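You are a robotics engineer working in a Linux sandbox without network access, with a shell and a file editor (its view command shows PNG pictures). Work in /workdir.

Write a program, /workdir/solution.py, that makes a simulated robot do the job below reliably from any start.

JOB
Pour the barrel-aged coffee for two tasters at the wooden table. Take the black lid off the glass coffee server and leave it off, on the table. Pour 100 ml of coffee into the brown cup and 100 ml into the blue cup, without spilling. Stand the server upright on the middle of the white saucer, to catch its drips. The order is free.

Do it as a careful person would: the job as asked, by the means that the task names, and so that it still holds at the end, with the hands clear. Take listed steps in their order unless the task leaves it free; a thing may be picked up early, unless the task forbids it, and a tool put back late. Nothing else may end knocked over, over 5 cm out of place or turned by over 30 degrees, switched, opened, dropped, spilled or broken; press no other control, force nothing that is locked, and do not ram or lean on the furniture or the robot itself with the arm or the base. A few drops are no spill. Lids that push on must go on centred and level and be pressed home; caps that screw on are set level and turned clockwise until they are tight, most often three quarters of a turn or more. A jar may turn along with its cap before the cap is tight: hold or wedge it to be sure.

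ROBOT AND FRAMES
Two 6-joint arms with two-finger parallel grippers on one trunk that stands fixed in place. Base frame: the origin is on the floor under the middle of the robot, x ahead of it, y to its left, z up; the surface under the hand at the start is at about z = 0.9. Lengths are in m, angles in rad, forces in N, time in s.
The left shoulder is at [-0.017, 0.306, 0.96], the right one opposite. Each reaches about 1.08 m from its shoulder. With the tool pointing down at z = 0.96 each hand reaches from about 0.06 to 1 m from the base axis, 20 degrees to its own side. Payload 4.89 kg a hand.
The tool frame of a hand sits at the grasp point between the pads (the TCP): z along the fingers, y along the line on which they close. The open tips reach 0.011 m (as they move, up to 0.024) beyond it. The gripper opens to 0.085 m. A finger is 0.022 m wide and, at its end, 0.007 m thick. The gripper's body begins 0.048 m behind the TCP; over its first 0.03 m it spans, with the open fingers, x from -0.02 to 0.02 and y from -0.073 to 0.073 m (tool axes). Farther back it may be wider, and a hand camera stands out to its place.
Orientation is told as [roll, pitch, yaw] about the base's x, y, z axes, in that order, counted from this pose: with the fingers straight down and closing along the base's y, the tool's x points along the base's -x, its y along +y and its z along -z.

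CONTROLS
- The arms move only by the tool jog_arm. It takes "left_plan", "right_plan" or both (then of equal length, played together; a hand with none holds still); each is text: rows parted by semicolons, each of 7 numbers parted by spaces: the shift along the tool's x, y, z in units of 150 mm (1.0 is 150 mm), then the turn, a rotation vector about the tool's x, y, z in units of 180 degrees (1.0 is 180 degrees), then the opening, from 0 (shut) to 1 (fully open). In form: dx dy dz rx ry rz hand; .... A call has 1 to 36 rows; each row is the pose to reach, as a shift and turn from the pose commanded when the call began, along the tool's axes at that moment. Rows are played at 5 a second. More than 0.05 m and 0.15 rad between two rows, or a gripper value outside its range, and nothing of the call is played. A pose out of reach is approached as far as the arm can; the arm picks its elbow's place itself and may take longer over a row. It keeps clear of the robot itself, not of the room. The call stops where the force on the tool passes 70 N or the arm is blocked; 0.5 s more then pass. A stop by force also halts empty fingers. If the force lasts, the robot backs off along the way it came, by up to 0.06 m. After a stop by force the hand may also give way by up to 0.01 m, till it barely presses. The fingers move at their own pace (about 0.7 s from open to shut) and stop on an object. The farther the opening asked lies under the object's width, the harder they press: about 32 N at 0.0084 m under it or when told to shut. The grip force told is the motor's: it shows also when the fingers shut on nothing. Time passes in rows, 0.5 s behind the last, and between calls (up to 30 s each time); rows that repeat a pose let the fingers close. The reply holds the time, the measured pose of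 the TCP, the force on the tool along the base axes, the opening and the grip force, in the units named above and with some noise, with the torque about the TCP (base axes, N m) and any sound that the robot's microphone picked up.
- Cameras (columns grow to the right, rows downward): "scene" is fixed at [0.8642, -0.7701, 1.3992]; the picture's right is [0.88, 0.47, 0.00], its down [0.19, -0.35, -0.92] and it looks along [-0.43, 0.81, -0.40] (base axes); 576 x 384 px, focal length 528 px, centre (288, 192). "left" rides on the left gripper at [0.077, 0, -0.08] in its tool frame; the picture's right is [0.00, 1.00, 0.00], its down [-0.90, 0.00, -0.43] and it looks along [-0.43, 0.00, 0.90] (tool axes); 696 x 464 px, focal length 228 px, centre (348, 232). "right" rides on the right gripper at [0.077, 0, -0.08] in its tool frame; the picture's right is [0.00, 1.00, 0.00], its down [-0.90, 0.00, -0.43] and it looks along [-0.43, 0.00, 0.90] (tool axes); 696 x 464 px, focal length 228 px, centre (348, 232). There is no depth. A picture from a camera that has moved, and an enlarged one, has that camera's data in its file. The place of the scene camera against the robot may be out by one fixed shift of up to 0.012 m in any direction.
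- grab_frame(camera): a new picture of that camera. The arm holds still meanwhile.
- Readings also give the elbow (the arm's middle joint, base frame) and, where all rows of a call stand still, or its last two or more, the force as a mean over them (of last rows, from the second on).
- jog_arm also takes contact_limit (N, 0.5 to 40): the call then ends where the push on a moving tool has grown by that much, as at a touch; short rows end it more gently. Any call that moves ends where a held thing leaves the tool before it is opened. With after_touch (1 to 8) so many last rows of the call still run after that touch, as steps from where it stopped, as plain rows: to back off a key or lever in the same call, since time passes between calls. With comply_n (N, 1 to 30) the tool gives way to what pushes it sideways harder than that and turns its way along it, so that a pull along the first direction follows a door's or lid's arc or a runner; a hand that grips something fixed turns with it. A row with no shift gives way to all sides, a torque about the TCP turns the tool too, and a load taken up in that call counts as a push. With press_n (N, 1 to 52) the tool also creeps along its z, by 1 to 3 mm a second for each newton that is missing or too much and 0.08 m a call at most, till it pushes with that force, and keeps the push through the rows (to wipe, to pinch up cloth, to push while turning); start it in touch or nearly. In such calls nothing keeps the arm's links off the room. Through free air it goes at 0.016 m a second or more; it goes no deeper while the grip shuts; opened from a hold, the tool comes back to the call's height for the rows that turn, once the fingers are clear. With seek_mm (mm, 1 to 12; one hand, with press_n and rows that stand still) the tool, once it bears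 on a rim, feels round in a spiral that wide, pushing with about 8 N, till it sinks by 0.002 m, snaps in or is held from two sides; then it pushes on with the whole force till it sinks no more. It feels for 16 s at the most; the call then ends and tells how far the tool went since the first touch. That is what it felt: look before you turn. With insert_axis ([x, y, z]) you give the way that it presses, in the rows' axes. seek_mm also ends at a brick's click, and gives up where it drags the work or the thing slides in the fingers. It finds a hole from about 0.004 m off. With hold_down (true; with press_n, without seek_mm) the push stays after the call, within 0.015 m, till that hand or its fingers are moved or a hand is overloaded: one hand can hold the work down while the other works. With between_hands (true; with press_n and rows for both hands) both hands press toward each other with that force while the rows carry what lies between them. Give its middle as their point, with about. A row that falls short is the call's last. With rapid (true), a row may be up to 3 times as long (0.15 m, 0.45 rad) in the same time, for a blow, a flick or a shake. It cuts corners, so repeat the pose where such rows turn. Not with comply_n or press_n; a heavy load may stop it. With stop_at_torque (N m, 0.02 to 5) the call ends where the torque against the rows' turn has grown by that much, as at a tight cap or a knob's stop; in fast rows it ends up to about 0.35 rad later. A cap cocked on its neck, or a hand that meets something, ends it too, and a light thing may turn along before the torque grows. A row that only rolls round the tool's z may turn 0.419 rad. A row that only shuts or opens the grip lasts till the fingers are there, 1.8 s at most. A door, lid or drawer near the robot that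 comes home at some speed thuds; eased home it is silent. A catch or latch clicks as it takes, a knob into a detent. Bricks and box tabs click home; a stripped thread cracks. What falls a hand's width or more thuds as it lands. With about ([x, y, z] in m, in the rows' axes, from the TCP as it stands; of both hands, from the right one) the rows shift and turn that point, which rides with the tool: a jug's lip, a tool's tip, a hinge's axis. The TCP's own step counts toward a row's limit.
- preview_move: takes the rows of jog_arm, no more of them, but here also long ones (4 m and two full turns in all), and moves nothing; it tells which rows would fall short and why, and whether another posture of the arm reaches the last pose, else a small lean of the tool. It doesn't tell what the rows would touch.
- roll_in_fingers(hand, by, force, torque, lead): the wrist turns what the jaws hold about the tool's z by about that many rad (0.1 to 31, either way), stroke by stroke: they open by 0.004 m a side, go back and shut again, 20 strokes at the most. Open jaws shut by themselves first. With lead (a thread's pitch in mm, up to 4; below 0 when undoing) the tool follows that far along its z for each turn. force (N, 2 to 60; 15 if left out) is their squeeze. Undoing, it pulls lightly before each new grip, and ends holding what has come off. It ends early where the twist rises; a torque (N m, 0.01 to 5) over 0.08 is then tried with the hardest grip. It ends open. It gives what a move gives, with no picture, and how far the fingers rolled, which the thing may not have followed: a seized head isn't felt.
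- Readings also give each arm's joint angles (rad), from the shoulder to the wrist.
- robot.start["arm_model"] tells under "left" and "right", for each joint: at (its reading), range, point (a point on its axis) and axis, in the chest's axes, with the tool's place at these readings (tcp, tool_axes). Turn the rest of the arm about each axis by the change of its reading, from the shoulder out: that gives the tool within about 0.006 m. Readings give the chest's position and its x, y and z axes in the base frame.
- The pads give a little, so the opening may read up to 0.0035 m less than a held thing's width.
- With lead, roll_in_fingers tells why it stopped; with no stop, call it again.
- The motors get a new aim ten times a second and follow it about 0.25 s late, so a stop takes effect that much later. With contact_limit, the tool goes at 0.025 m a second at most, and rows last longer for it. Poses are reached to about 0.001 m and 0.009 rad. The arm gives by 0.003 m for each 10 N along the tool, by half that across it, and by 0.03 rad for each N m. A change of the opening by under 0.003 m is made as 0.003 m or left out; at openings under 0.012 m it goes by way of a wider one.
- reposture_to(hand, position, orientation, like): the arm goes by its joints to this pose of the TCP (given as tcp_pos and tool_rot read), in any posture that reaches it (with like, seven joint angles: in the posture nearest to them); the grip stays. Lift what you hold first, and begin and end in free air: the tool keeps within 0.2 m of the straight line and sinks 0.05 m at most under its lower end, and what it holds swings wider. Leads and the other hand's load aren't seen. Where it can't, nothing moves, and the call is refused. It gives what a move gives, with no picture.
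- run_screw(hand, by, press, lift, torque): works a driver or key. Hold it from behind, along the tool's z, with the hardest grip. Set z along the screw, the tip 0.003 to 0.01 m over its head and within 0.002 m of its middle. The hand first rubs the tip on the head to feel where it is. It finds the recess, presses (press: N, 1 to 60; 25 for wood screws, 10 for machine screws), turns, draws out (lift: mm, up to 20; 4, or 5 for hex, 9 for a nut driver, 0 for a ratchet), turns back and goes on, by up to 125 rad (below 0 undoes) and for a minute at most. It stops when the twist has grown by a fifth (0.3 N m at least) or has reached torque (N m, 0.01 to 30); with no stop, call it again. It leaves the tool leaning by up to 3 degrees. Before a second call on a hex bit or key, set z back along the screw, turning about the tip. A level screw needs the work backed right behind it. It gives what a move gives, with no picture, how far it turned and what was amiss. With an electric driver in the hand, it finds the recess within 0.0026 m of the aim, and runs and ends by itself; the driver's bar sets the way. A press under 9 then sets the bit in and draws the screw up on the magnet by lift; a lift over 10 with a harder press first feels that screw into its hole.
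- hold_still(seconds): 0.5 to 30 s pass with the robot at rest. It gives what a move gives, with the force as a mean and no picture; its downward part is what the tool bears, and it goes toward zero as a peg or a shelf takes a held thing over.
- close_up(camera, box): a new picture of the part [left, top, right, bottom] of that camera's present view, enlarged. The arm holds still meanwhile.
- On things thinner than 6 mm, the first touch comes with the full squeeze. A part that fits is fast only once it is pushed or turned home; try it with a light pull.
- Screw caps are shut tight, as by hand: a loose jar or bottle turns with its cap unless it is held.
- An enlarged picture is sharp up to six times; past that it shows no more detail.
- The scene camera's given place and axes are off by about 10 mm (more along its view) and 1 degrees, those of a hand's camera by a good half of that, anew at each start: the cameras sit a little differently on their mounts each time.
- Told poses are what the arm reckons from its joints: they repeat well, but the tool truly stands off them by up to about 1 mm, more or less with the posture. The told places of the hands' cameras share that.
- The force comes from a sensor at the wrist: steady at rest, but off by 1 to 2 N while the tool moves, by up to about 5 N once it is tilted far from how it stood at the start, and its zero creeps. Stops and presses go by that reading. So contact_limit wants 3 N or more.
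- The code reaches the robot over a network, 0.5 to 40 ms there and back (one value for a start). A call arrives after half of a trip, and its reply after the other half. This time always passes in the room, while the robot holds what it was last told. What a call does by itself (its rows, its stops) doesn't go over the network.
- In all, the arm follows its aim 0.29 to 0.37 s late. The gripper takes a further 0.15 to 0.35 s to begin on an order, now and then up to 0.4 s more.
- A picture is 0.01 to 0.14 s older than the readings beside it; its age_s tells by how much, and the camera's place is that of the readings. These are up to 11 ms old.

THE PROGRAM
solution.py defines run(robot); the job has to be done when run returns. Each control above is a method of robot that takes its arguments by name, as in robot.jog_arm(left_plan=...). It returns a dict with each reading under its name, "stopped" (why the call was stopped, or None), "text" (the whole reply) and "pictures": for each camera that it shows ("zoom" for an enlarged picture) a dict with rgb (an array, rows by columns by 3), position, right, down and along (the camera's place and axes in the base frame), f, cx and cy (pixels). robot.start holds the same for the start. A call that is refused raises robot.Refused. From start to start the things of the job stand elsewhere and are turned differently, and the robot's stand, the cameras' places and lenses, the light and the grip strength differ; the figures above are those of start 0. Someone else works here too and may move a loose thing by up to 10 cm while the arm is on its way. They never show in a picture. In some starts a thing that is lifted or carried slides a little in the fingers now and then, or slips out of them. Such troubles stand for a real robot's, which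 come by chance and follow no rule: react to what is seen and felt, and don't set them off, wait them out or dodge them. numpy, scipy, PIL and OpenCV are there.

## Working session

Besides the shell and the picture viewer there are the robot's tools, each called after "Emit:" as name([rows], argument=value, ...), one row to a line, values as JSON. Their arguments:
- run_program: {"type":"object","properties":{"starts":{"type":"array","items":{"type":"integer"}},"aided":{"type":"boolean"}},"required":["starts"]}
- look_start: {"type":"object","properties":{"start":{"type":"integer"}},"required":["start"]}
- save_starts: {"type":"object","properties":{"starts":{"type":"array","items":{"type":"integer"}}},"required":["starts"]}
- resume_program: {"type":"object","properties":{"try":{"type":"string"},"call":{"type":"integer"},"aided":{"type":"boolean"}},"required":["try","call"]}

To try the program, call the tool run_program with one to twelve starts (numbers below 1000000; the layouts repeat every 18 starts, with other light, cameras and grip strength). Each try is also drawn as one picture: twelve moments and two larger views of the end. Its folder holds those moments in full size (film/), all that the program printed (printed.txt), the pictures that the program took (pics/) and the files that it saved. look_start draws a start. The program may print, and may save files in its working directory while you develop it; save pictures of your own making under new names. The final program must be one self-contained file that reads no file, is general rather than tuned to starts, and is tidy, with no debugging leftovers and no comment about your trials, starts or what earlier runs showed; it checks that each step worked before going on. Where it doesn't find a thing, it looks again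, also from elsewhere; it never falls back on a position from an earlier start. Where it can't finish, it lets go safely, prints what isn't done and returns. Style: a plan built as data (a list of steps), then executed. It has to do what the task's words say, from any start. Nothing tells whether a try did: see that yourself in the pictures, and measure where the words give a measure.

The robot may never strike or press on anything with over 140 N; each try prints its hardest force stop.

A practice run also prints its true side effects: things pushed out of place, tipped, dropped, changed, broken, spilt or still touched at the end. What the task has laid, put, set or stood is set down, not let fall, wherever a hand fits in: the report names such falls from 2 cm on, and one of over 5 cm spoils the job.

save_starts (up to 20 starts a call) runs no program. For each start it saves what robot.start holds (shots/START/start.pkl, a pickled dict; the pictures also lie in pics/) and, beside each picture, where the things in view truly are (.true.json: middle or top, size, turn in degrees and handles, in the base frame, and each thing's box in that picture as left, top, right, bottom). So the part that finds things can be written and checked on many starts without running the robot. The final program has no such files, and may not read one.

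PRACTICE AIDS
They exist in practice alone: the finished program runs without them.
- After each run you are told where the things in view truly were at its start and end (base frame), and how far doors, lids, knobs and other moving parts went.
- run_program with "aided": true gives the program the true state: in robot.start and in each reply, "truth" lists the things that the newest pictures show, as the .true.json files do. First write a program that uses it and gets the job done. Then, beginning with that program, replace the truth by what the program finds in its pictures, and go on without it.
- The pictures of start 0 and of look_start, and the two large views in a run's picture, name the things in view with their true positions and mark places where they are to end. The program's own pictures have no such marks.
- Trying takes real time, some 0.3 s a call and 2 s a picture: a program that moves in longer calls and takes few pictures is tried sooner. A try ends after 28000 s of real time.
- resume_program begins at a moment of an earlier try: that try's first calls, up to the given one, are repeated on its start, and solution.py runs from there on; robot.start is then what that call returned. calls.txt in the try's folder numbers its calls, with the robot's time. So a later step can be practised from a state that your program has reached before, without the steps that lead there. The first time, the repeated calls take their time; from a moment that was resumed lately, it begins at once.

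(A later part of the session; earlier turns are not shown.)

View /workdir/dev/m_sc0.png

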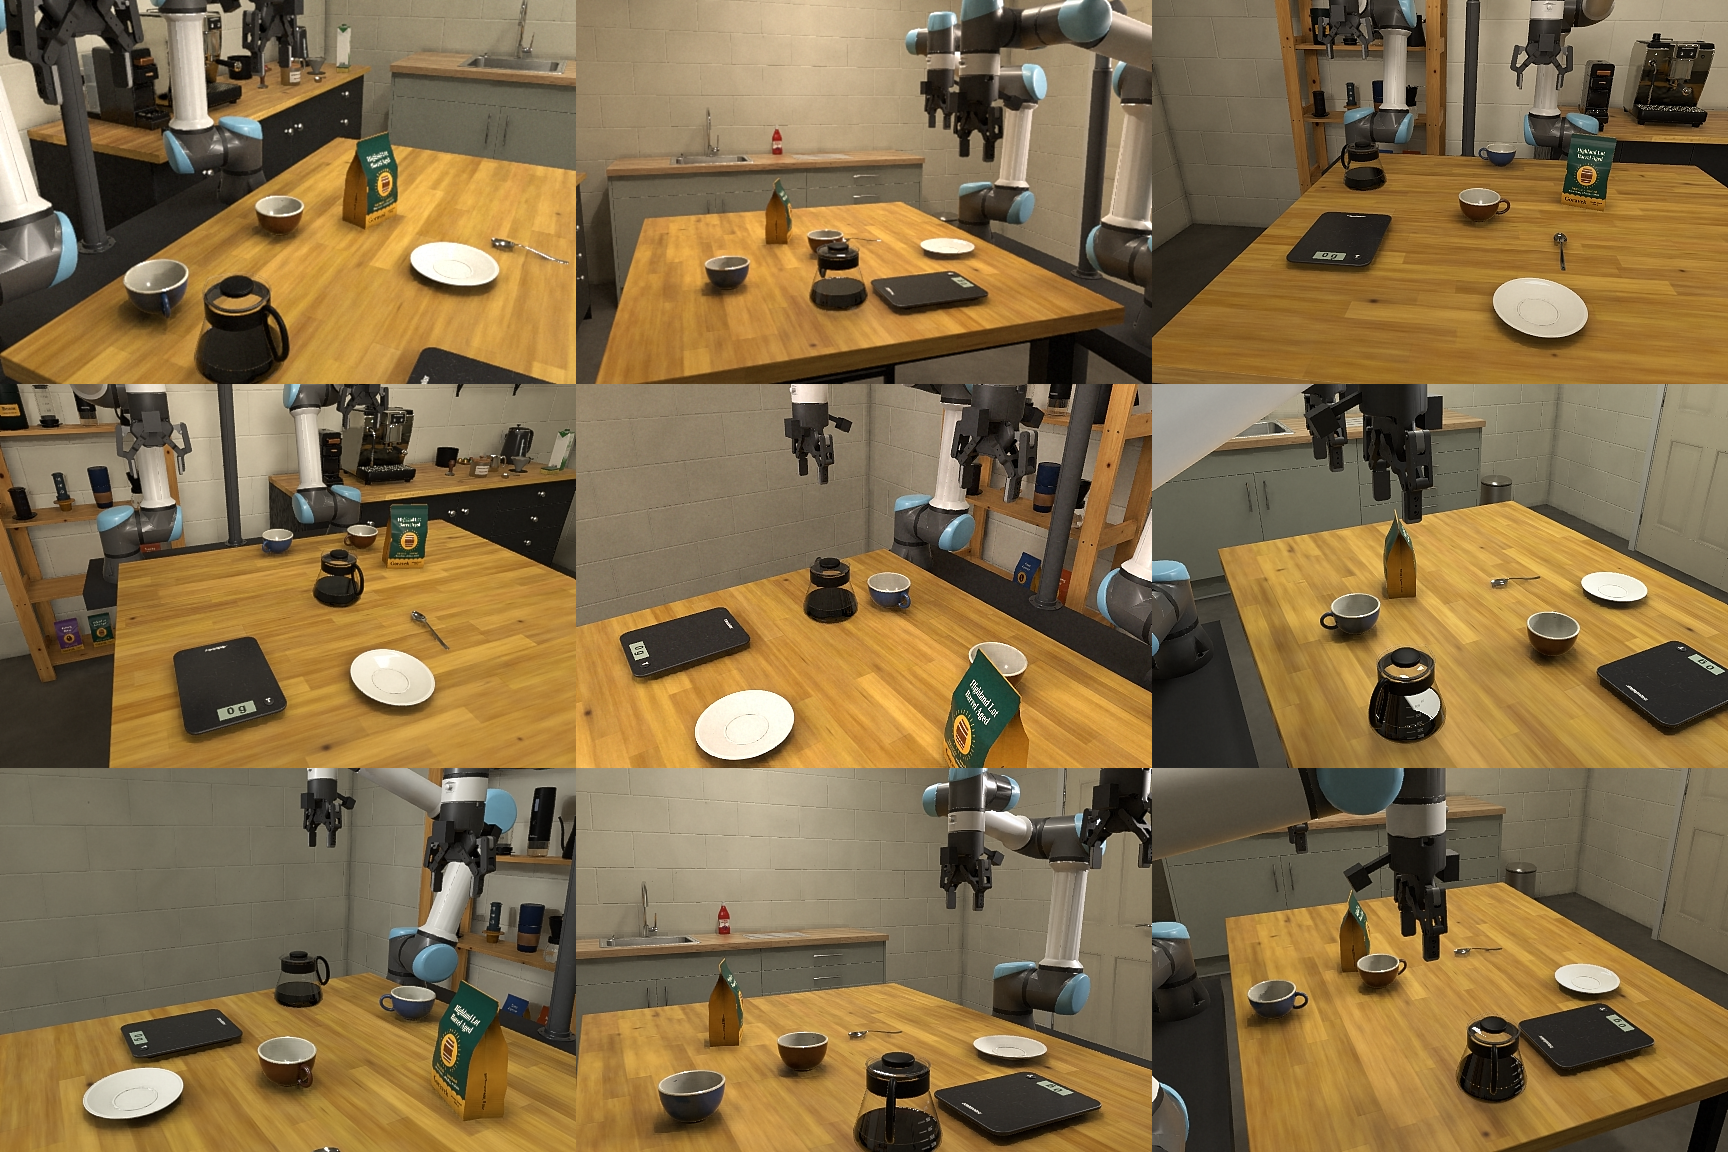

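View /workdir/dev/m_sc1.png

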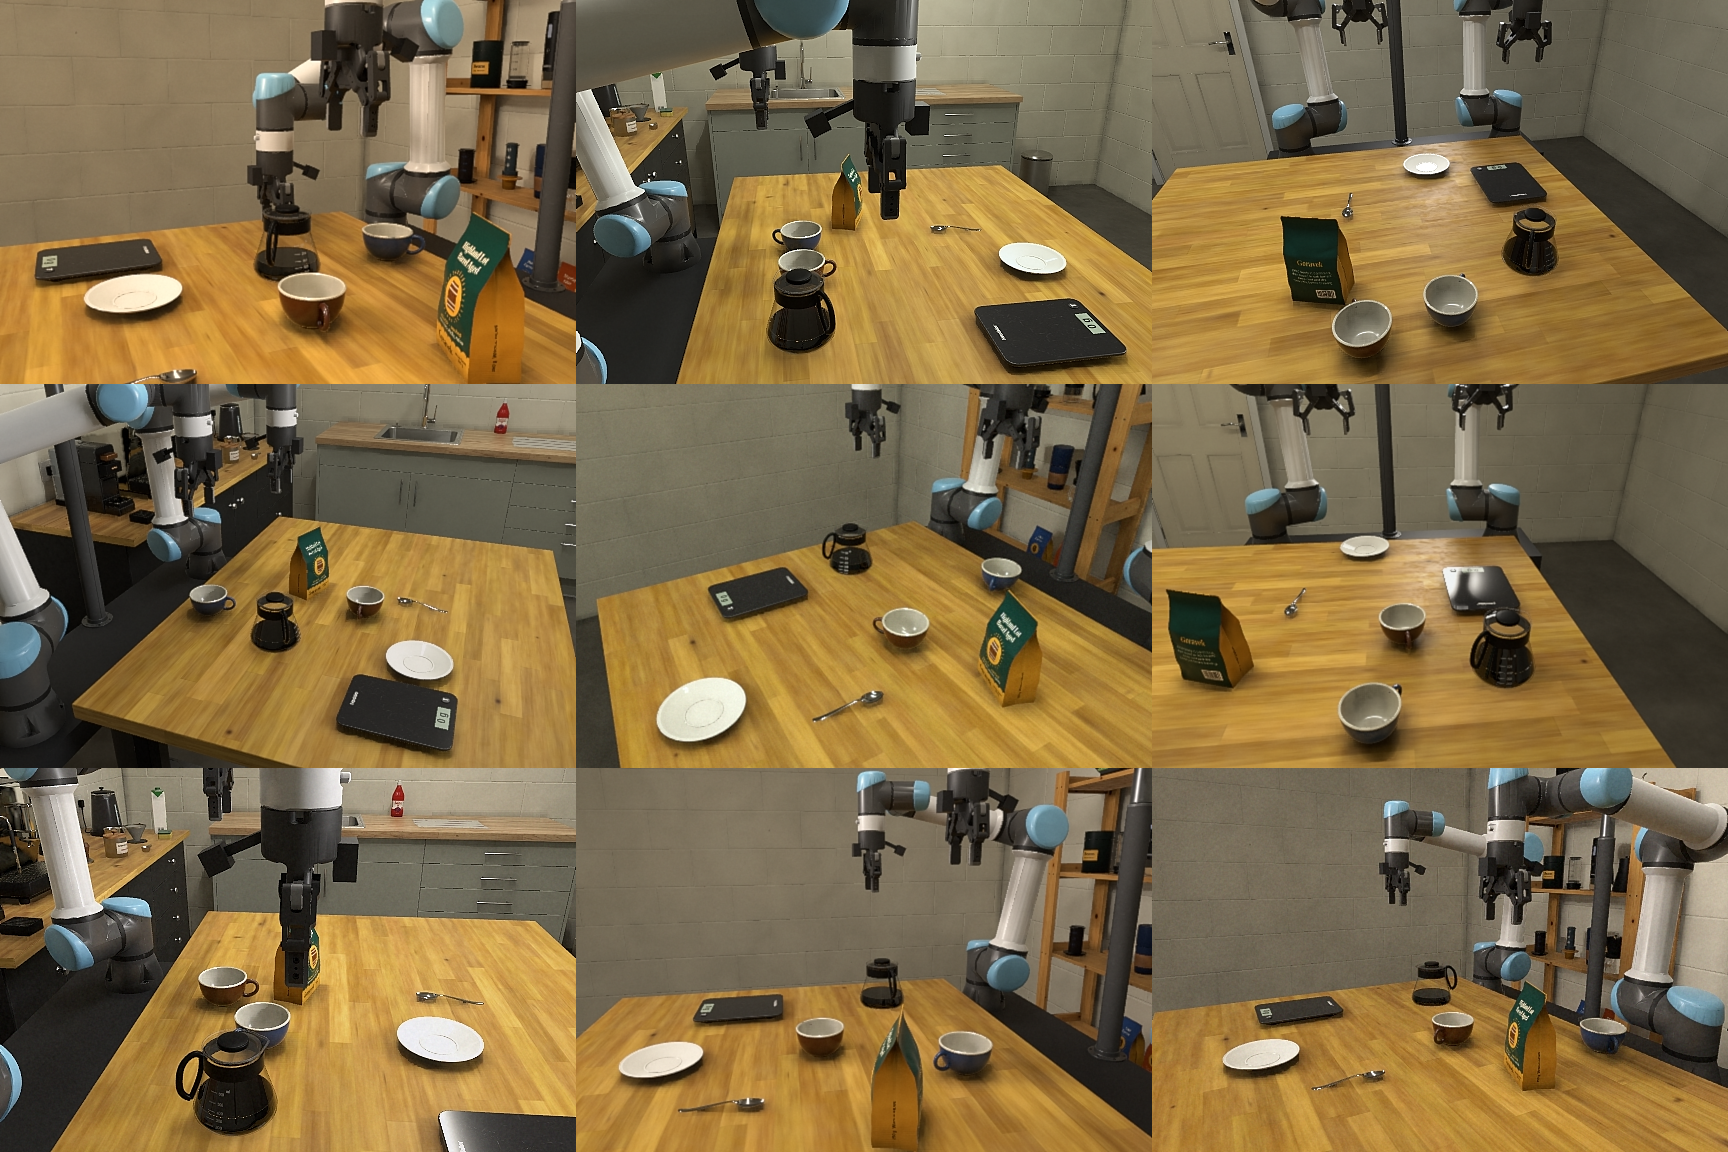

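View /workdir/dev/m_r0.png

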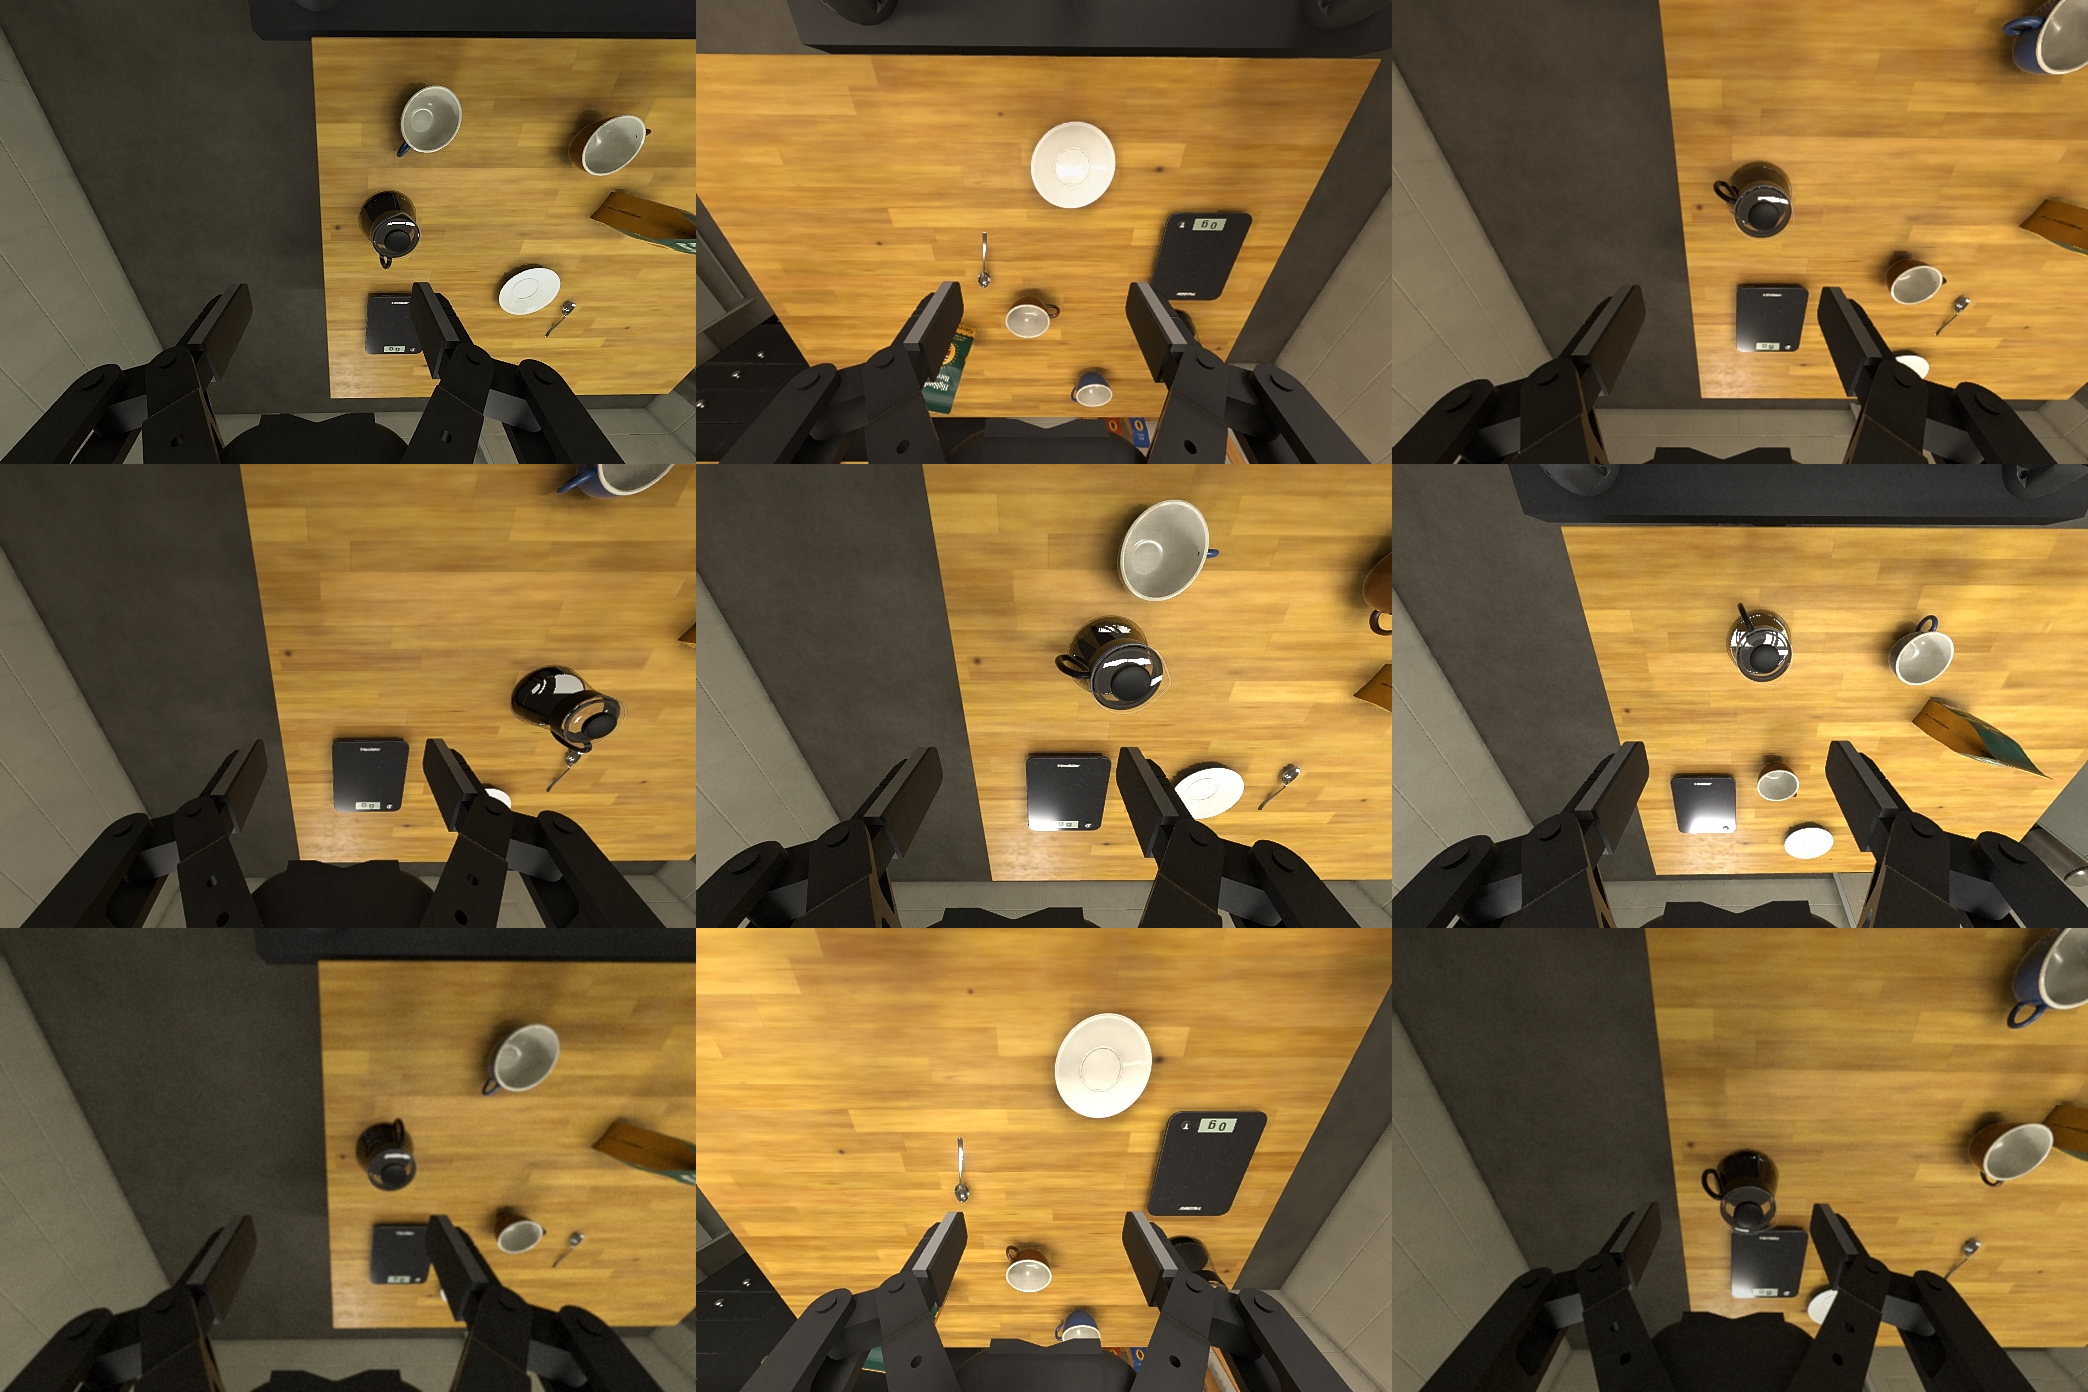

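Emit:
look_start(start=9)

```text
time: 0.0
left_tcp_pos: [0.5298, 0.1829, 1.192]
left_tool_rot: [0.0, 0.0, 0.0]
left_contact_force: [0.0, 0.0, 0.0]
left_moment: [0.0, 0.0, 0.0]
left_gripper_width: 0.085
left_finger_force: 0.2
left_joint angles: [0.209, 0.047, 0.0, 1.396, 1.443, 1.571, 0.209]
left_elbow: [0.0779, 0.4091, 1.385]
right_tcp_pos: [0.4987, -0.1699, 0.9642]
right_tool_rot: [0.0, 0.0, 0.0]
right_contact_force: [0.0, 0.0, 0.0]
right_moment: [0.0, 0.0, 0.0]
right_gripper_width: 0.085
right_finger_force: 0.1
right_joint angles: [0.25, 0.087, 0.0, 1.953, 2.04, 1.571, 0.25]
right_elbow: [0.0942, -0.4041, 1.383]
chest position: [0.0, 0.0001, 0.9599]
chest axes: [[1.0, 0.0, 0.0], [0.0, 1.0, 0.0], [0.0, 0.0, 1.0]]
pictures: runs/002_start9/pics/000_scene.png, runs/002_start9/pics/000_right.png, runs/002_start9/pics/000_left.png
```

```bash
cd /workdir; cat > dev/base.py <<'E'
import math, time, pickle
import numpy as np
import cv2
from scipy.spatial.transform import Rotation as Rot
from PIL import Image

R0=np.diag([-1.,1.,-1.])
UP=np.array([0,0,1.])
BASE=np.array([0.06,-0.42,0.96]); L1,L2,D4,D5,D6=0.425,0.392,0.134,0.1,0.242
LO=np.array([-2.967,-1.658,0.035,-1.152,-2.967,-3.054]); HI=np.array([2.967,1.955,2.862,4.765,2.967,3.054])
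MIR=np.array([1,-1,1.])
def unit(v): v=np.asarray(v,float); return v/np.linalg.norm(v)
def rot(axis,a): return Rot.from_rotvec(unit(axis)*a).as_matrix()
def fk(side,q):
    u=np.array([math.cos(q[0]),math.sin(q[0]),0]); n=np.array([-u[1],u[0],0])
    d=lambda a: math.sin(a)*u+math.cos(a)*UP
    e=BASE+L1*d(q[1]); w1=e+L2*d(q[1]+q[2]); w2=w1+D4*n
    d5=d(q[1]+q[2]-q[3]+math.pi/2); w3=w2+D5*d5
    z=math.cos(q[4])*n+math.sin(q[4])*np.cross(n,d5)
    x=-math.cos(q[5])*d5-math.sin(q[5])*np.cross(z,d5)
    p=w3+D6*z
    if side=='left': p,x,z=p*MIR,x*MIR,z*MIR
    return p,np.column_stack([x,np.cross(z,x),z])
def ik(side,p,R,flip):
    x,z=R[:,0],R[:,2]
    if side=='left': p,x,z=p*MIR,x*MIR,z*MIR
    w3=p-D6*z-BASE; r=math.hypot(w3[0],w3[1])
    if r<D4+0.01: return None
    q0=math.atan2(w3[1],w3[0])-math.asin(D4/r)
    u=np.array([math.cos(q0),math.sin(q0),0]); n=np.array([-u[1],u[0],0])
    q4=flip*math.acos(np.clip(z@n,-1,1))
    d5=np.cross(z,n)/math.sin(q4)
    q5=math.atan2(-x@np.cross(z,d5),-x@d5)
    w1=w3-D5*d5; a,b=w1@u,w1[2]
    c=(a*a+b*b-L1*L1-L2*L2)/(2*L1*L2)
    if abs(c)>1: return None
    q2=math.acos(c); q1=math.atan2(a,b)-math.atan2(L2*math.sin(q2),L1+L2*c)
    q3=q1+q2+math.pi/2-math.atan2(d5@u,d5[2]); q3=(q3-LO[3]+0.18)%(2*math.pi)+LO[3]-0.18
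    return np.array([q0,q1,q2,q3,q4,q5])
def q6(r,side): q=r[side+'_joint angles']; return np.array(q[:2]+q[3:])
def rpy(R): return [float(a) for a in Rot.from_matrix(R@R0).as_euler('xyz')]
def frame(z,xhint):
    z=unit(z); x=unit(np.asarray(xhint,float)-z*(z@np.asarray(xhint,float))); return np.column_stack([x,np.cross(z,x),z])
class Rig:
    def __init__(s,robot):
        s.robot=robot; s.r=robot.start; s.open={h:min(1,s.r[h+'_gripper_width']/0.085) for h in('left','right')}; s.n=0
    def pose(s,h): return np.array(s.r[h+'_tcp_pos']),Rot.from_euler('xyz',s.r[h+'_tool_rot']).as_matrix()@R0
    def call(s,name,**k):
        r=getattr(s.robot,name)(**k)
        if 'left_tcp_pos' in r: s.r=r
        if r.get('stopped'): print('STOPPED',name,r['stopped'])
        return r
    def play(s,h,poses,opens=None,**k):
        out=None
        for i in range(0,len(poses),36):
            p0,Rc=s.pose(h); rows=[]
            for j,(p,R) in enumerate(poses[i:i+36]):
                if opens is not None: s.open[h]=opens[i+j]
                v=list(Rc.T@(p-p0)/0.15)+list(Rot.from_matrix(Rc.T@R).as_rotvec()/math.pi)+[s.open[h]]
                rows.append(' '.join('%.5f'%a for a in v))
            out=s.call('jog_arm',**{h+'_plan':';'.join(rows)},**k)
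            if out['stopped']: break
        return out
    def line(s,h,p,R=None,step=0.04,turn=0.13,**k):
        p0,Ra=s.pose(h); R=Ra if R is None else R; p=np.asarray(p,float)
        w=Rot.from_matrix(Ra.T@R).as_rotvec()
        n=max(1,math.ceil(max(np.linalg.norm(p-p0)/step,np.linalg.norm(w)/turn)))
        return s.play(h,[(p0+(p-p0)*t,Ra@Rot.from_rotvec(w*t).as_matrix()) for t in np.arange(1,n+1)/n],**k)
    def joints(s,h,q,**k):
        q0=q6(s.r,h); n=2
        while True:
            P=[fk(h,q0+(q-q0)*t) for t in np.arange(n+1)/n]
            if all(np.linalg.norm(a[0]-b[0])<0.042 and Rot.from_matrix(a[1].T@b[1]).magnitude()<0.13 for a,b in zip(P,P[1:])): break
            n+=1
        return s.play(h,P[1:],**k)
    def grip(s,h,o,n=4):
        s.open[h]=o
        return s.call('jog_arm',**{h+'_plan':';'.join(['0 0 0 0 0 0 %.4f'%o]*n)})
    def repost(s,h,q):
        p,R=fk(h,q); q=[float(a) for a in q]
        return s.call('reposture_to',hand=h,position=[float(a) for a in p],orientation=rpy(R),like=q[:2]+[0.]+q[2:])
    def save(s,name,pic):
        d=dict(pic); d['state']={k:v for k,v in s.r.items() if k not in('pictures','text','arm_model')}
        pickle.dump(d,open(name+'.pkl','wb')); Image.fromarray(pic['rgb']).save(name+'.png')
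    def snap(s,cam,name=None):
        r=s.call('grab_frame',camera=cam); pic=r['pictures'][cam]
        if name: s.save(name,pic)
        return pic
    def zoom(s,cam,box,name=None):
        r=s.call('close_up',camera=cam,box=[int(round(a)) for a in box]); pic=r['pictures']['zoom']
        if name: s.save(name,pic)
        return pic
def proj(pic,P):
    d=np.asarray(P,float)-pic['position']; z=d@pic['along']
    return np.stack([pic['cx']+pic['f']*(d@pic['right'])/z,pic['cy']+pic['f']*(d@pic['down'])/z],-1)
def ray(pic,uv):
    uv=np.asarray(uv,float)
    return pic['along']+((uv[...,0:1]-pic['cx'])*pic['right']+(uv[...,1:2]-pic['cy'])*pic['down'])/pic['f']
def onplane(pic,uv,z):
    d=ray(pic,uv); return pic['position']+d*((z-pic['position'][2])/d[...,2:3])
def truth(r,name): return [t for t in r['truth'] if t['name']==name]
CAM=np.array([0.077,0,-0.08]); CAMR=np.array([[0,1,0],[-0.903,0,-0.43],[-0.43,0,0.903]]).T
def campose(c,target,down=(0,0,-1)):
    a=unit(np.asarray(target)-c); d=unit(np.asarray(down,float)-a*(a@np.asarray(down,float))); r=np.cross(d,a)
    R=Rot.from_matrix(np.column_stack([r,d,a])@CAMR.T).as_matrix()
    return np.asarray(c)-R@CAM,R
E
cat > dev/t1.py <<'E'
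import sys; sys.path.insert(0,'dev')
from base import *
for i in range(18):
    s=pickle.load(open(f'shots/{i}/start.pkl','rb'))
    for h in('left','right'):
        q=q6(s,h); p,R=fk(h,q); pic=s['pictures'][h]
        Rm=Rot.from_euler('xyz',s[h+'_tool_rot']).as_matrix()@R0
        print(i,h,(p-s[h+'_tcp_pos']).round(4),round(Rot.from_matrix(R.T@Rm).magnitude(),4),np.abs(ik(h,p,R,1)-q).max().round(5),(Rm.T@(pic['position']-s[h+'_tcp_pos'])).round(4),(Rm.T@pic['along']).round(3),pic['f'],s['pictures']['scene']['f'])
E
python3 dev/t1.py
```

```text
0 left [ 0.0005 -0.0005 -0.0005] 0.0002 0.0 [ 0.0773  0.0006 -0.0795] [-0.43   0.002  0.903] 228.4 527.5
0 right [-0.0004 -0.0005 -0.0002] 0.002 0.0 [ 0.0772 -0.0015 -0.0808] [-0.43   0.003  0.903] 228.4 527.5
1 left [ 0.0003  0.0003 -0.0003] 0.002 0.0 [ 0.0775  0.0002 -0.0794] [-0.43  -0.     0.903] 228.4 527.5
1 right [ 0.0003  0.0001 -0.0005] 0.002 0.0 [ 0.0761 -0.0013 -0.0805] [-0.431  0.002  0.902] 228.4 527.5
2 left [ 0.0002  0.0001 -0.0006] 0.003 0.0 [ 0.0766 -0.0003 -0.08  ] [-0.43   0.002  0.903] 228.4 408.1
2 right [0.0003 0.0002 0.0006] 0.0012 0.0 [ 0.0767  0.0015 -0.0808] [-0.431  0.001  0.902] 228.4 408.1
3 left [0.0005 0.0001 0.0005] 0.002 0.0 [ 0.0767  0.0003 -0.0795] [-0.431  0.     0.903] 228.4 390.4
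3 right [ 0.0001  0.0001 -0.0002] 0.001 0.0 [ 0.0782 -0.0004 -0.0806] [-0.429  0.     0.903] 228.4 390.4
4 left [-0.0002  0.0002 -0.0002] 0.0002 0.0 [ 0.0772  0.0006 -0.0794] [-0.429  0.     0.903] 228.4 477.1
4 right [ 0.0005 -0.0001 -0.0002] 0.0 0.0 [ 0.0778 -0.0015 -0.0805] [-0.429 -0.     0.903] 228.4 477.1
5 left [-0.     -0.0001  0.    ] 0.001 0.0 [ 0.0773  0.0001 -0.0796] [-0.432  0.     0.902] 228.4 514.3
5 right [0.     0.0003 0.0003] 0.0013 0.0 [ 0.0772 -0.0015 -0.0805] [-0.431 -0.001  0.902] 228.4 514.3
6 left [0.0003 0.0002 0.    ] 0.0014 0.0 [ 0.0766  0.0004 -0.0794] [-0.431 -0.002  0.902] 228.4 469.5
6 right [-0.0001 -0.0005 -0.0003] 0.001 0.0 [ 0.078  -0.0001 -0.0806] [-0.431 -0.     0.902] 228.4 469.5
7 left [-0.0004 -0.0003 -0.0003] 0.0002 0.0 [ 0.0764 -0.0003 -0.0796] [-0.43   0.001  0.903] 228.4 524.4
7 right [ 0.0002 -0.0001  0.0003] 0.0011 0.0 [ 0.077   0.0018 -0.0807] [-0.43   0.001  0.903] 228.4 524.4
8 left [-0.0001  0.0003 -0.0001] 0.002 0.0 [ 0.0764  0.0002 -0.0799] [-0.43   0.001  0.903] 228.4 527.5
8 right [ 0.0002 -0.0001 -0.0002] 0.001 0.0 [ 0.0757  0.0007 -0.0755] [-0.429  0.001  0.903] 228.4 527.5
9 left [0.0001 0.0005 0.0005] 0.0002 0.0 [ 0.0765  0.     -0.0795] [-0.43   0.002  0.903] 228.4 527.5
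9 right [-0.0004  0.0001 -0.0001] 0.0002 0.0 [ 0.0778  0.0011 -0.0806] [-0.43   0.001  0.903] 228.4 527.5
10 left [-0.0001  0.0002 -0.0007] 0.0033 0.0 [ 0.077   0.0001 -0.0797] [-0.428  0.001  0.904] 228.4 486.7
10 right [ 0.0004 -0.0001 -0.0001] 0.0002 0.0 [ 0.0763 -0.0014 -0.0804] [-0.429  0.001  0.903] 228.4 486.7
11 left [0.     0.0001 0.0007] 0.002 0.0 [ 0.0772  0.0005 -0.0798] [-0.431 -0.001  0.902] 228.4 397.2
11 right [ 0.0004  0.     -0.0004] 0.0007 0.0 [ 0.0777 -0.001  -0.0804] [-0.432 -0.001  0.902] 228.4 397.2
12 left [-0.0004  0.0004  0.0006] 0.0002 0.0 [ 0.0769 -0.0003 -0.0796] [-0.428 -0.001  0.904] 228.4 527.5
12 right [-0.0001 -0.0005 -0.0003] 0.0019 0.0 [ 0.076   0.0011 -0.0805] [-0.427 -0.     0.904] 228.4 527.5
13 left [0.0001 0.0002 0.0001] 0.0002 0.0 [ 0.0767  0.0002 -0.0794] [-0.43   0.     0.903] 228.4 449.8
13 right [-0.0003  0.      0.0004] 0.0002 0.0 [ 0.0776 -0.0012 -0.0808] [-0.43   0.     0.903] 228.4 449.8
14 left [0. 0. 0.] 0.001 0.0 [ 0.0771  0.0006 -0.0793] [-0.431  0.001  0.902] 228.4 410.6
14 right [-0.      0.0001  0.0003] 0.0024 0.0 [ 0.0782 -0.0012 -0.0805] [-0.43   0.002  0.903] 228.4 410.6
15 left [ 0.0001 -0.0003 -0.0007] 0.002 0.0 [ 0.0763  0.0001 -0.0794] [-0.43   0.001  0.903] 228.4 527.5
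15 right [-0.0002 -0.0001  0.0001] 0.0002 0.0 [ 0.0781  0.0011 -0.0804] [-0.43   0.001  0.903] 228.4 527.5
16 left [-0.0001 -0.0004  0.0003] 0.0021 0.0 [ 0.0771  0.0006 -0.0793] [-0.432  0.001  0.902] 228.4 428.2
16 right [0.0001 0.0001 0.0002] 0.0011 0.0 [ 0.078  -0.0014 -0.0808] [-0.431 -0.001  0.902] 228.4 428.2
17 left [-0.0001  0.0005  0.0007] 0.002 0.0 [ 0.0763 -0.0003 -0.0799] [-0.43   0.001  0.903] 228.4 419.5
17 right [-0.     -0.0002  0.0003] 0.002 0.0 [ 0.0775  0.0009 -0.0807] [-0.43   0.001  0.903] 228.4 419.5
```

```bash
cd /workdir; cat > dev/x1.py <<'E'
def run(robot):
    g=Rig(robot)
    T=robot.start['truth']; print(T)
    lid=[t for t in T if t['name']=='server lid'][0]
    c=np.array(lid['centre']); c[2]=0.965
    pic=robot.start['pictures']['scene']; u,v=proj(pic,c); w=0.075*pic['f']/np.linalg.norm(c-pic['position'])*1.25
    r=g.call('close_up',camera='scene',box=[int(u-w*1.5),int(v-w),int(u+w*1.5),int(v+w)]); print(r['text']); print(r.keys())
    g.save('z_scene',r['pictures']['zoom'])
    h='right'
    print(g.line(h,[0.45,-0.35,1.3])['text'])
    a=math.radians(lid['yaw']-90); d=np.array([math.cos(a),math.sin(a),0])
    def view(cpos,name):
        p,R=campose(cpos,c); q=ik(h,p,R,-1); print(p,q)
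        if q6(g.r,h)[4]>0:
            q2=ik(h,p+[0,0,0.15],R,-1); print(q2); print(g.repost(h,q2)['text'])
        g.joints(h,q); 
        pic=g.snap(h,name); u,v=proj(pic,c); w=0.085*pic['f']/np.linalg.norm(c-pic['position'])
        g.zoom(h,[u-1.5*w,v-w,u+1.5*w,v+w],name+'z')
        print(g.r['text'])
    view(c-0.25*d+[0,0,0.11],'v1')
    view(c-0.10*d+[0,0,0.24],'v2')
E
cat dev/base.py dev/x1.py > solution.py
```

```text
(no output)
```

Emit:
run_program(starts=[2], aided=true)

```text
start 2: the program ran to its end; ended at 12 s after 9 calls; force stops 0; side effects: none; picture: runs/003_start2/film.png
truly, at the start (base frame, m): coffee server middle [0.507, -0.285, 0.96], turned 68.0 degrees; coffee cup middle [0.273, 0.108, 0.929], turned 83.0 degrees; coffee cup middle [0.687, 0.069, 0.929], turned -88.0 degrees; saucer middle [1.032, 0.16, 0.91], turned 122.0 degrees; server lid middle [0.511, -0.275, 1.017], turned 68.0 degrees; coffee bag middle [0.565, 0.331, 0.992], turned 71.0 degrees; teaspoon middle [0.83, 0.23, 0.907], turned 174.0 degrees
truly, at the end (base frame, m): coffee server middle [0.507, -0.285, 0.96], turned 68.0 degrees; coffee cup middle [0.273, 0.108, 0.929], turned 83.0 degrees; coffee cup middle [0.687, 0.069, 0.929], turned -88.0 degrees; saucer middle [1.032, 0.16, 0.91], turned 122.0 degrees; server lid middle [0.511, -0.275, 1.017], turned 68.0 degrees; coffee bag middle [0.565, 0.331, 0.992], turned 71.0 degrees; teaspoon middle [0.83, 0.23, 0.907], turned 174.0 degrees
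564693]
[ 0.88463495 -0.24726053  2.15443207  0.43657677 -2.83797201 -0.09564693]
time: 7.0
left_tcp_pos: [0.5271, 0.1899, 1.1972]
left_tool_rot: [0.0, 0.0, 0.0]
left_contact_force: [-0.3, -0.1, 0.0]
left_moment: [0.0, -0.03, 0.0]
left_gripper_width: 0.0853
left_finger_force: 0.1
left_joint angles: [0.197, 0.037, 0.0, 1.395, 1.429, 1.571, 0.197]
left_elbow: [0.074, 0.4099, 1.385]
right_tcp_pos: [0.3555, -0.2124, 1.1503]
right_tool_rot: [-3.119, 1.541, -0.358]
right_contact_force: [-2.6, 0.9, -4.4]
right_moment: [-0.22, -0.58, -0.06]
right_gripper_width: 0.0853
right_finger_force: 0.0
right_joint angles: [0.883, -0.25, 0.0, 2.155, 0.431, -2.833, -0.091]
right_elbow: [-0.0119, -0.4969, 1.3719]
chest position: [-0.0003, -0.0001, 0.9599]
chest axes: [[1.0, 0.0, 0.0], [0.0, 1.0, 0.0], [0.0, 0.0, 1.0]]
time: 8.4
left_tcp_pos: [0.5271, 0.1899, 1.1972]
left_tool_rot: [0.0, 0.0, 0.0]
left_contact_force: [-0.1, -0.2, 0.0]
left_moment: [0.06, 0.01, 0.03]
left_gripper_width: 0.0853
left_finger_force: 0.1
left_joint angles: [0.197, 0.035, 0.0, 1.395, 1.429, 1.571, 0.197]
left_elbow: [0.074, 0.4099, 1.385]
right_tcp_pos: [0.3553, -0.2124, 1.0009]
right_tool_rot: [-3.117, 1.537, -0.36]
right_contact_force: [-2.6, 1.4, -4.0]
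right_moment: [-0.18, -0.53, -0.11]
right_gripper_width: 0.0853
right_finger_force: 0.0
right_joint angles: [0.885, 0.01, 0.0, 2.403, 0.951, -2.84, -0.103]
right_elbow: [0.0571, -0.4121, 1.385]
right joints allow a turn about the tool's z of: [1.047, -0.349]
chest position: [-0.0003, -0.0001, 0.9599]
chest axes: [[1.0, 0.0, 0.0], [0.0, 1.0, 0.0001], [0.0, -0.0001, 1.0]]
[ 0.42578194 -0.24056967  1.09425903] [ 0.45638132 -0.04316127  1.7909736  -0.75466631 -2.15828966  0.64082669]
time: 11.5
left_tcp_pos: [0.5272, 0.19, 1.1972]
left_tool_rot: [0.0, 0.0, 0.0]
left_contact_force: [0.1, 0.2, 0.0]
left_moment: [-0.01, 0.02, 0.03]
left_gripper_width: 0.0853
left_finger_force: 0.0
left_joint angles: [0.197, 0.035, 0.0, 1.395, 1.429, 1.571, 0.197]
left_elbow: [0.074, 0.4099, 1.385]
right_tcp_pos: [0.4263, -0.2406, 1.0936]
right_tool_rot: [-0.002, 0.836, 2.754]
right_contact_force: [-2.1, 1.5, -1.4]
right_moment: [-0.18, -0.32, -0.08]
right_gripper_width: 0.0853
right_finger_force: 0.0
right_joint angles: [0.456, -0.04, 0.0, 1.789, -0.757, -2.157, 0.644]
right_elbow: [0.041, -0.421, 1.3851]
right joints allow a turn about the tool's z of: [2.269, -3.665]
chest position: [-0.0003, -0.0001, 0.9599]
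chest axes: [[1.0, 0.0, 0.0], [0.0, 1.0, 0.0], [0.0, 0.0, 1.0]]
```

```bash
cd /workdir; ls -R runs/003_start2; cat runs/003_start2/calls.txt | cut -c1-200; head -c 3500 runs/003_start2/printed.txt
```

```text
runs/003_start2:
calls.txt
film
film.png
pics
printed.txt
solution.py
v1.pkl
v1.png
v1z.pkl
v1z.png
v2.pkl
v2.png
v2z.pkl
v2z.png
z_scene.pkl
z_scene.png

runs/003_start2/film:
00_0s.png
01_0s.png
02_0s.png
03_7s.png
04_7s.png
05_7s.png
06_7s.png
07_7s.png
08_7s.png
09_12s.png
10_12s.png
11_12s.png

runs/003_start2/pics:
000_left.json
000_left.png
000_right.json
000_right.png
000_scene.json
000_scene.png
001_zoom.json
001_zoom.png
006_right.json
006_right.png
007_zoom.json
007_zoom.png
009_right.json
009_right.png
010_zoom.json
010_zoom.png
1 0.0 s close_up
2 1.2 s jog_arm
3 7.0 s reposture_to
4 8.4 s jog_arm
5 8.4 s grab_frame
6 8.7 s close_up
7 11.5 s jog_arm
8 11.5 s grab_frame
9 11.7 s close_up
[{'name': 'coffee server', 'centre': [0.507, -0.285, 0.96], 'size': [0.147, 0.124, 0.119], 'yaw': 68.0, 'tilt': 0, 'foot_top_z': [0.9, 1.019], 'handles': [[0.482, -0.346, 0.97]]}, {'name': 'coffee cup', 'centre': [0.273, 0.108, 0.929], 'size': [0.125, 0.099, 0.059], 'yaw': 83.0, 'tilt': 0, 'foot_top_z': [0.9, 0.959], 'handles': [[0.266, 0.052, 0.934]]}, {'name': 'coffee cup', 'centre': [0.687, 0.069, 0.929], 'size': [0.125, 0.099, 0.059], 'yaw': -88.0, 'tilt': 0, 'foot_top_z': [0.9, 0.959], 'handles': [[0.685, 0.126, 0.934]]}, {'name': 'saucer', 'centre': [1.032, 0.16, 0.91], 'size': [0.15, 0.148, 0.02], 'yaw': 122.0, 'tilt': 0, 'foot_top_z': [0.9, 0.92]}, {'name': 'server lid', 'centre': [0.511, -0.275, 1.017], 'size': [0.079, 0.079, 0.022], 'yaw': 68.0, 'tilt': 0, 'foot_top_z': [1.006, 1.028]}, {'name': 'coffee bag', 'centre': [0.565, 0.331, 0.992], 'size': [0.107, 0.075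, 0.184], 'yaw': 71.0, 'tilt': 0, 'foot_top_z': [0.9, 1.084]}, {'name': 'teaspoon', 'centre': [0.83, 0.23, 0.907], 'size': [0.14, 0.029, 0.014], 'yaw': 174.0, 'tilt': 0, 'foot_top_z': [0.9, 0.914], 'handles': [[0.849, 0.228, 0.907]]}]
5.91 times; it has an f, cx and cy of its own
dict_keys(['stopped', 'text', '5.91 times; it has an f, cx and cy of its own', 'truth', 'pictures'])
time: 1.2
left_tcp_pos: [0.5272, 0.19, 1.1972]
left_tool_rot: [0.0, 0.0, 0.0]
left_contact_force: [0.0, 0.3, 0.1]
left_moment: [-0.04, 0.0, 0.01]
left_gripper_width: 0.0853
left_finger_force: 0.0
left_joint angles: [0.197, 0.035, 0.0, 1.395, 1.429, 1.571, 0.197]
left_elbow: [0.074, 0.4099, 1.385]
right_tcp_pos: [0.4494, -0.3501, 1.3005]
right_tool_rot: [0.003, -0.002, 0.0]
right_contact_force: [0.2, 0.2, -0.2]
right_moment: [-0.02, 0.04, 0.01]
right_gripper_width: 0.0853
right_finger_force: 0.1
right_joint angles: [-0.169, -0.197, 0.0, 1.332, 1.136, 1.567, -0.169]
right_elbow: [-0.0211, -0.3992, 1.377]
right joints allow a turn about the tool's z of: [3.142, -2.793]
chest position: [-0.0003, -0.0001, 0.9599]
chest axes: [[1.0, 0.0, 0.0], [0.0, 1.0, 0.0], [0.0, 0.0, 1.0]]
[ 0.35548078 -0.21216616  1.00042708] [ 0.88463495  0.01128924  2.40097992  0.94167439 -2.83797201 -0.09564693]
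[ 0.88463495 -0.24726053  2.15443207  0.43657677 -2.83797201 -0.09564693]
time: 7.0
left_tcp_pos: [0.5271, 0.1899, 1.1972]
left_tool_rot: [0.0, 0.0, 0.0]
left_contact_force: [-0.3, -0.1, 0.0]
left_moment: [0.0, -0.03, 0.0]
left_gripper_width: 0.0853
left_finger_force: 0.1
left_joint angles: [0.197, 0.037, 0.0, 1.395, 1.429, 1.571, 0.197]
left_elbow: [0.074, 0.4099, 1.385]
right_tcp_pos: [0.3555, -0.2124, 1.1503]
right_tool_rot: [-3.119, 1.541, -0.358]
right_contact_force: [-2.6, 0.9, -4.4]
right_moment: [-0.22, -0.58, -0.06]
right_gripper_width: 0.0853
right_finger_force: 0.0
right_joint angles: [0.883, -0.25, 0.0, 2.155, 0.431, -2.833, -0.091]
right_elbow: [-0.0119, -0.4969, 1.3719]
chest position: [-0.0003, -0.0001, 0.9599]
chest axes: [[1.0, 0.0, 0.0], [0.0, 1.0, 0.0], [0.0, 0.0, 1.0]]
time: 8.4
left_tcp_pos: [0.5271, 0.1899, 1.1972]
left_tool_rot: [0.0, 0.0, 0.0]
left_contact_force: [-0.1, -0.2, 0.0]
left_moment: [0.06, 0.01, 0.03]
left_gripper_width: 0.0853
left_finger_force: 0.1
left_joint angles: [0.197, 0.035, 0.0, 1.395, 1.429, 1.571, 0.197]
left_elbow: [0.074, 0.4099, 1.385]
right_tcp_pos: [0.3553, -0.2124, 1.0009]
right_tool_rot: [-3.117, 1.537, -0.36]
right_contact_force: [-2.6, 1.4, -4.0]
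right_moment: [-0.18, -0.53, -0.11]
right_gripper_width: 0.0853
right_finger_force: 0.0
right_joint angles: [0.885, 0.
```

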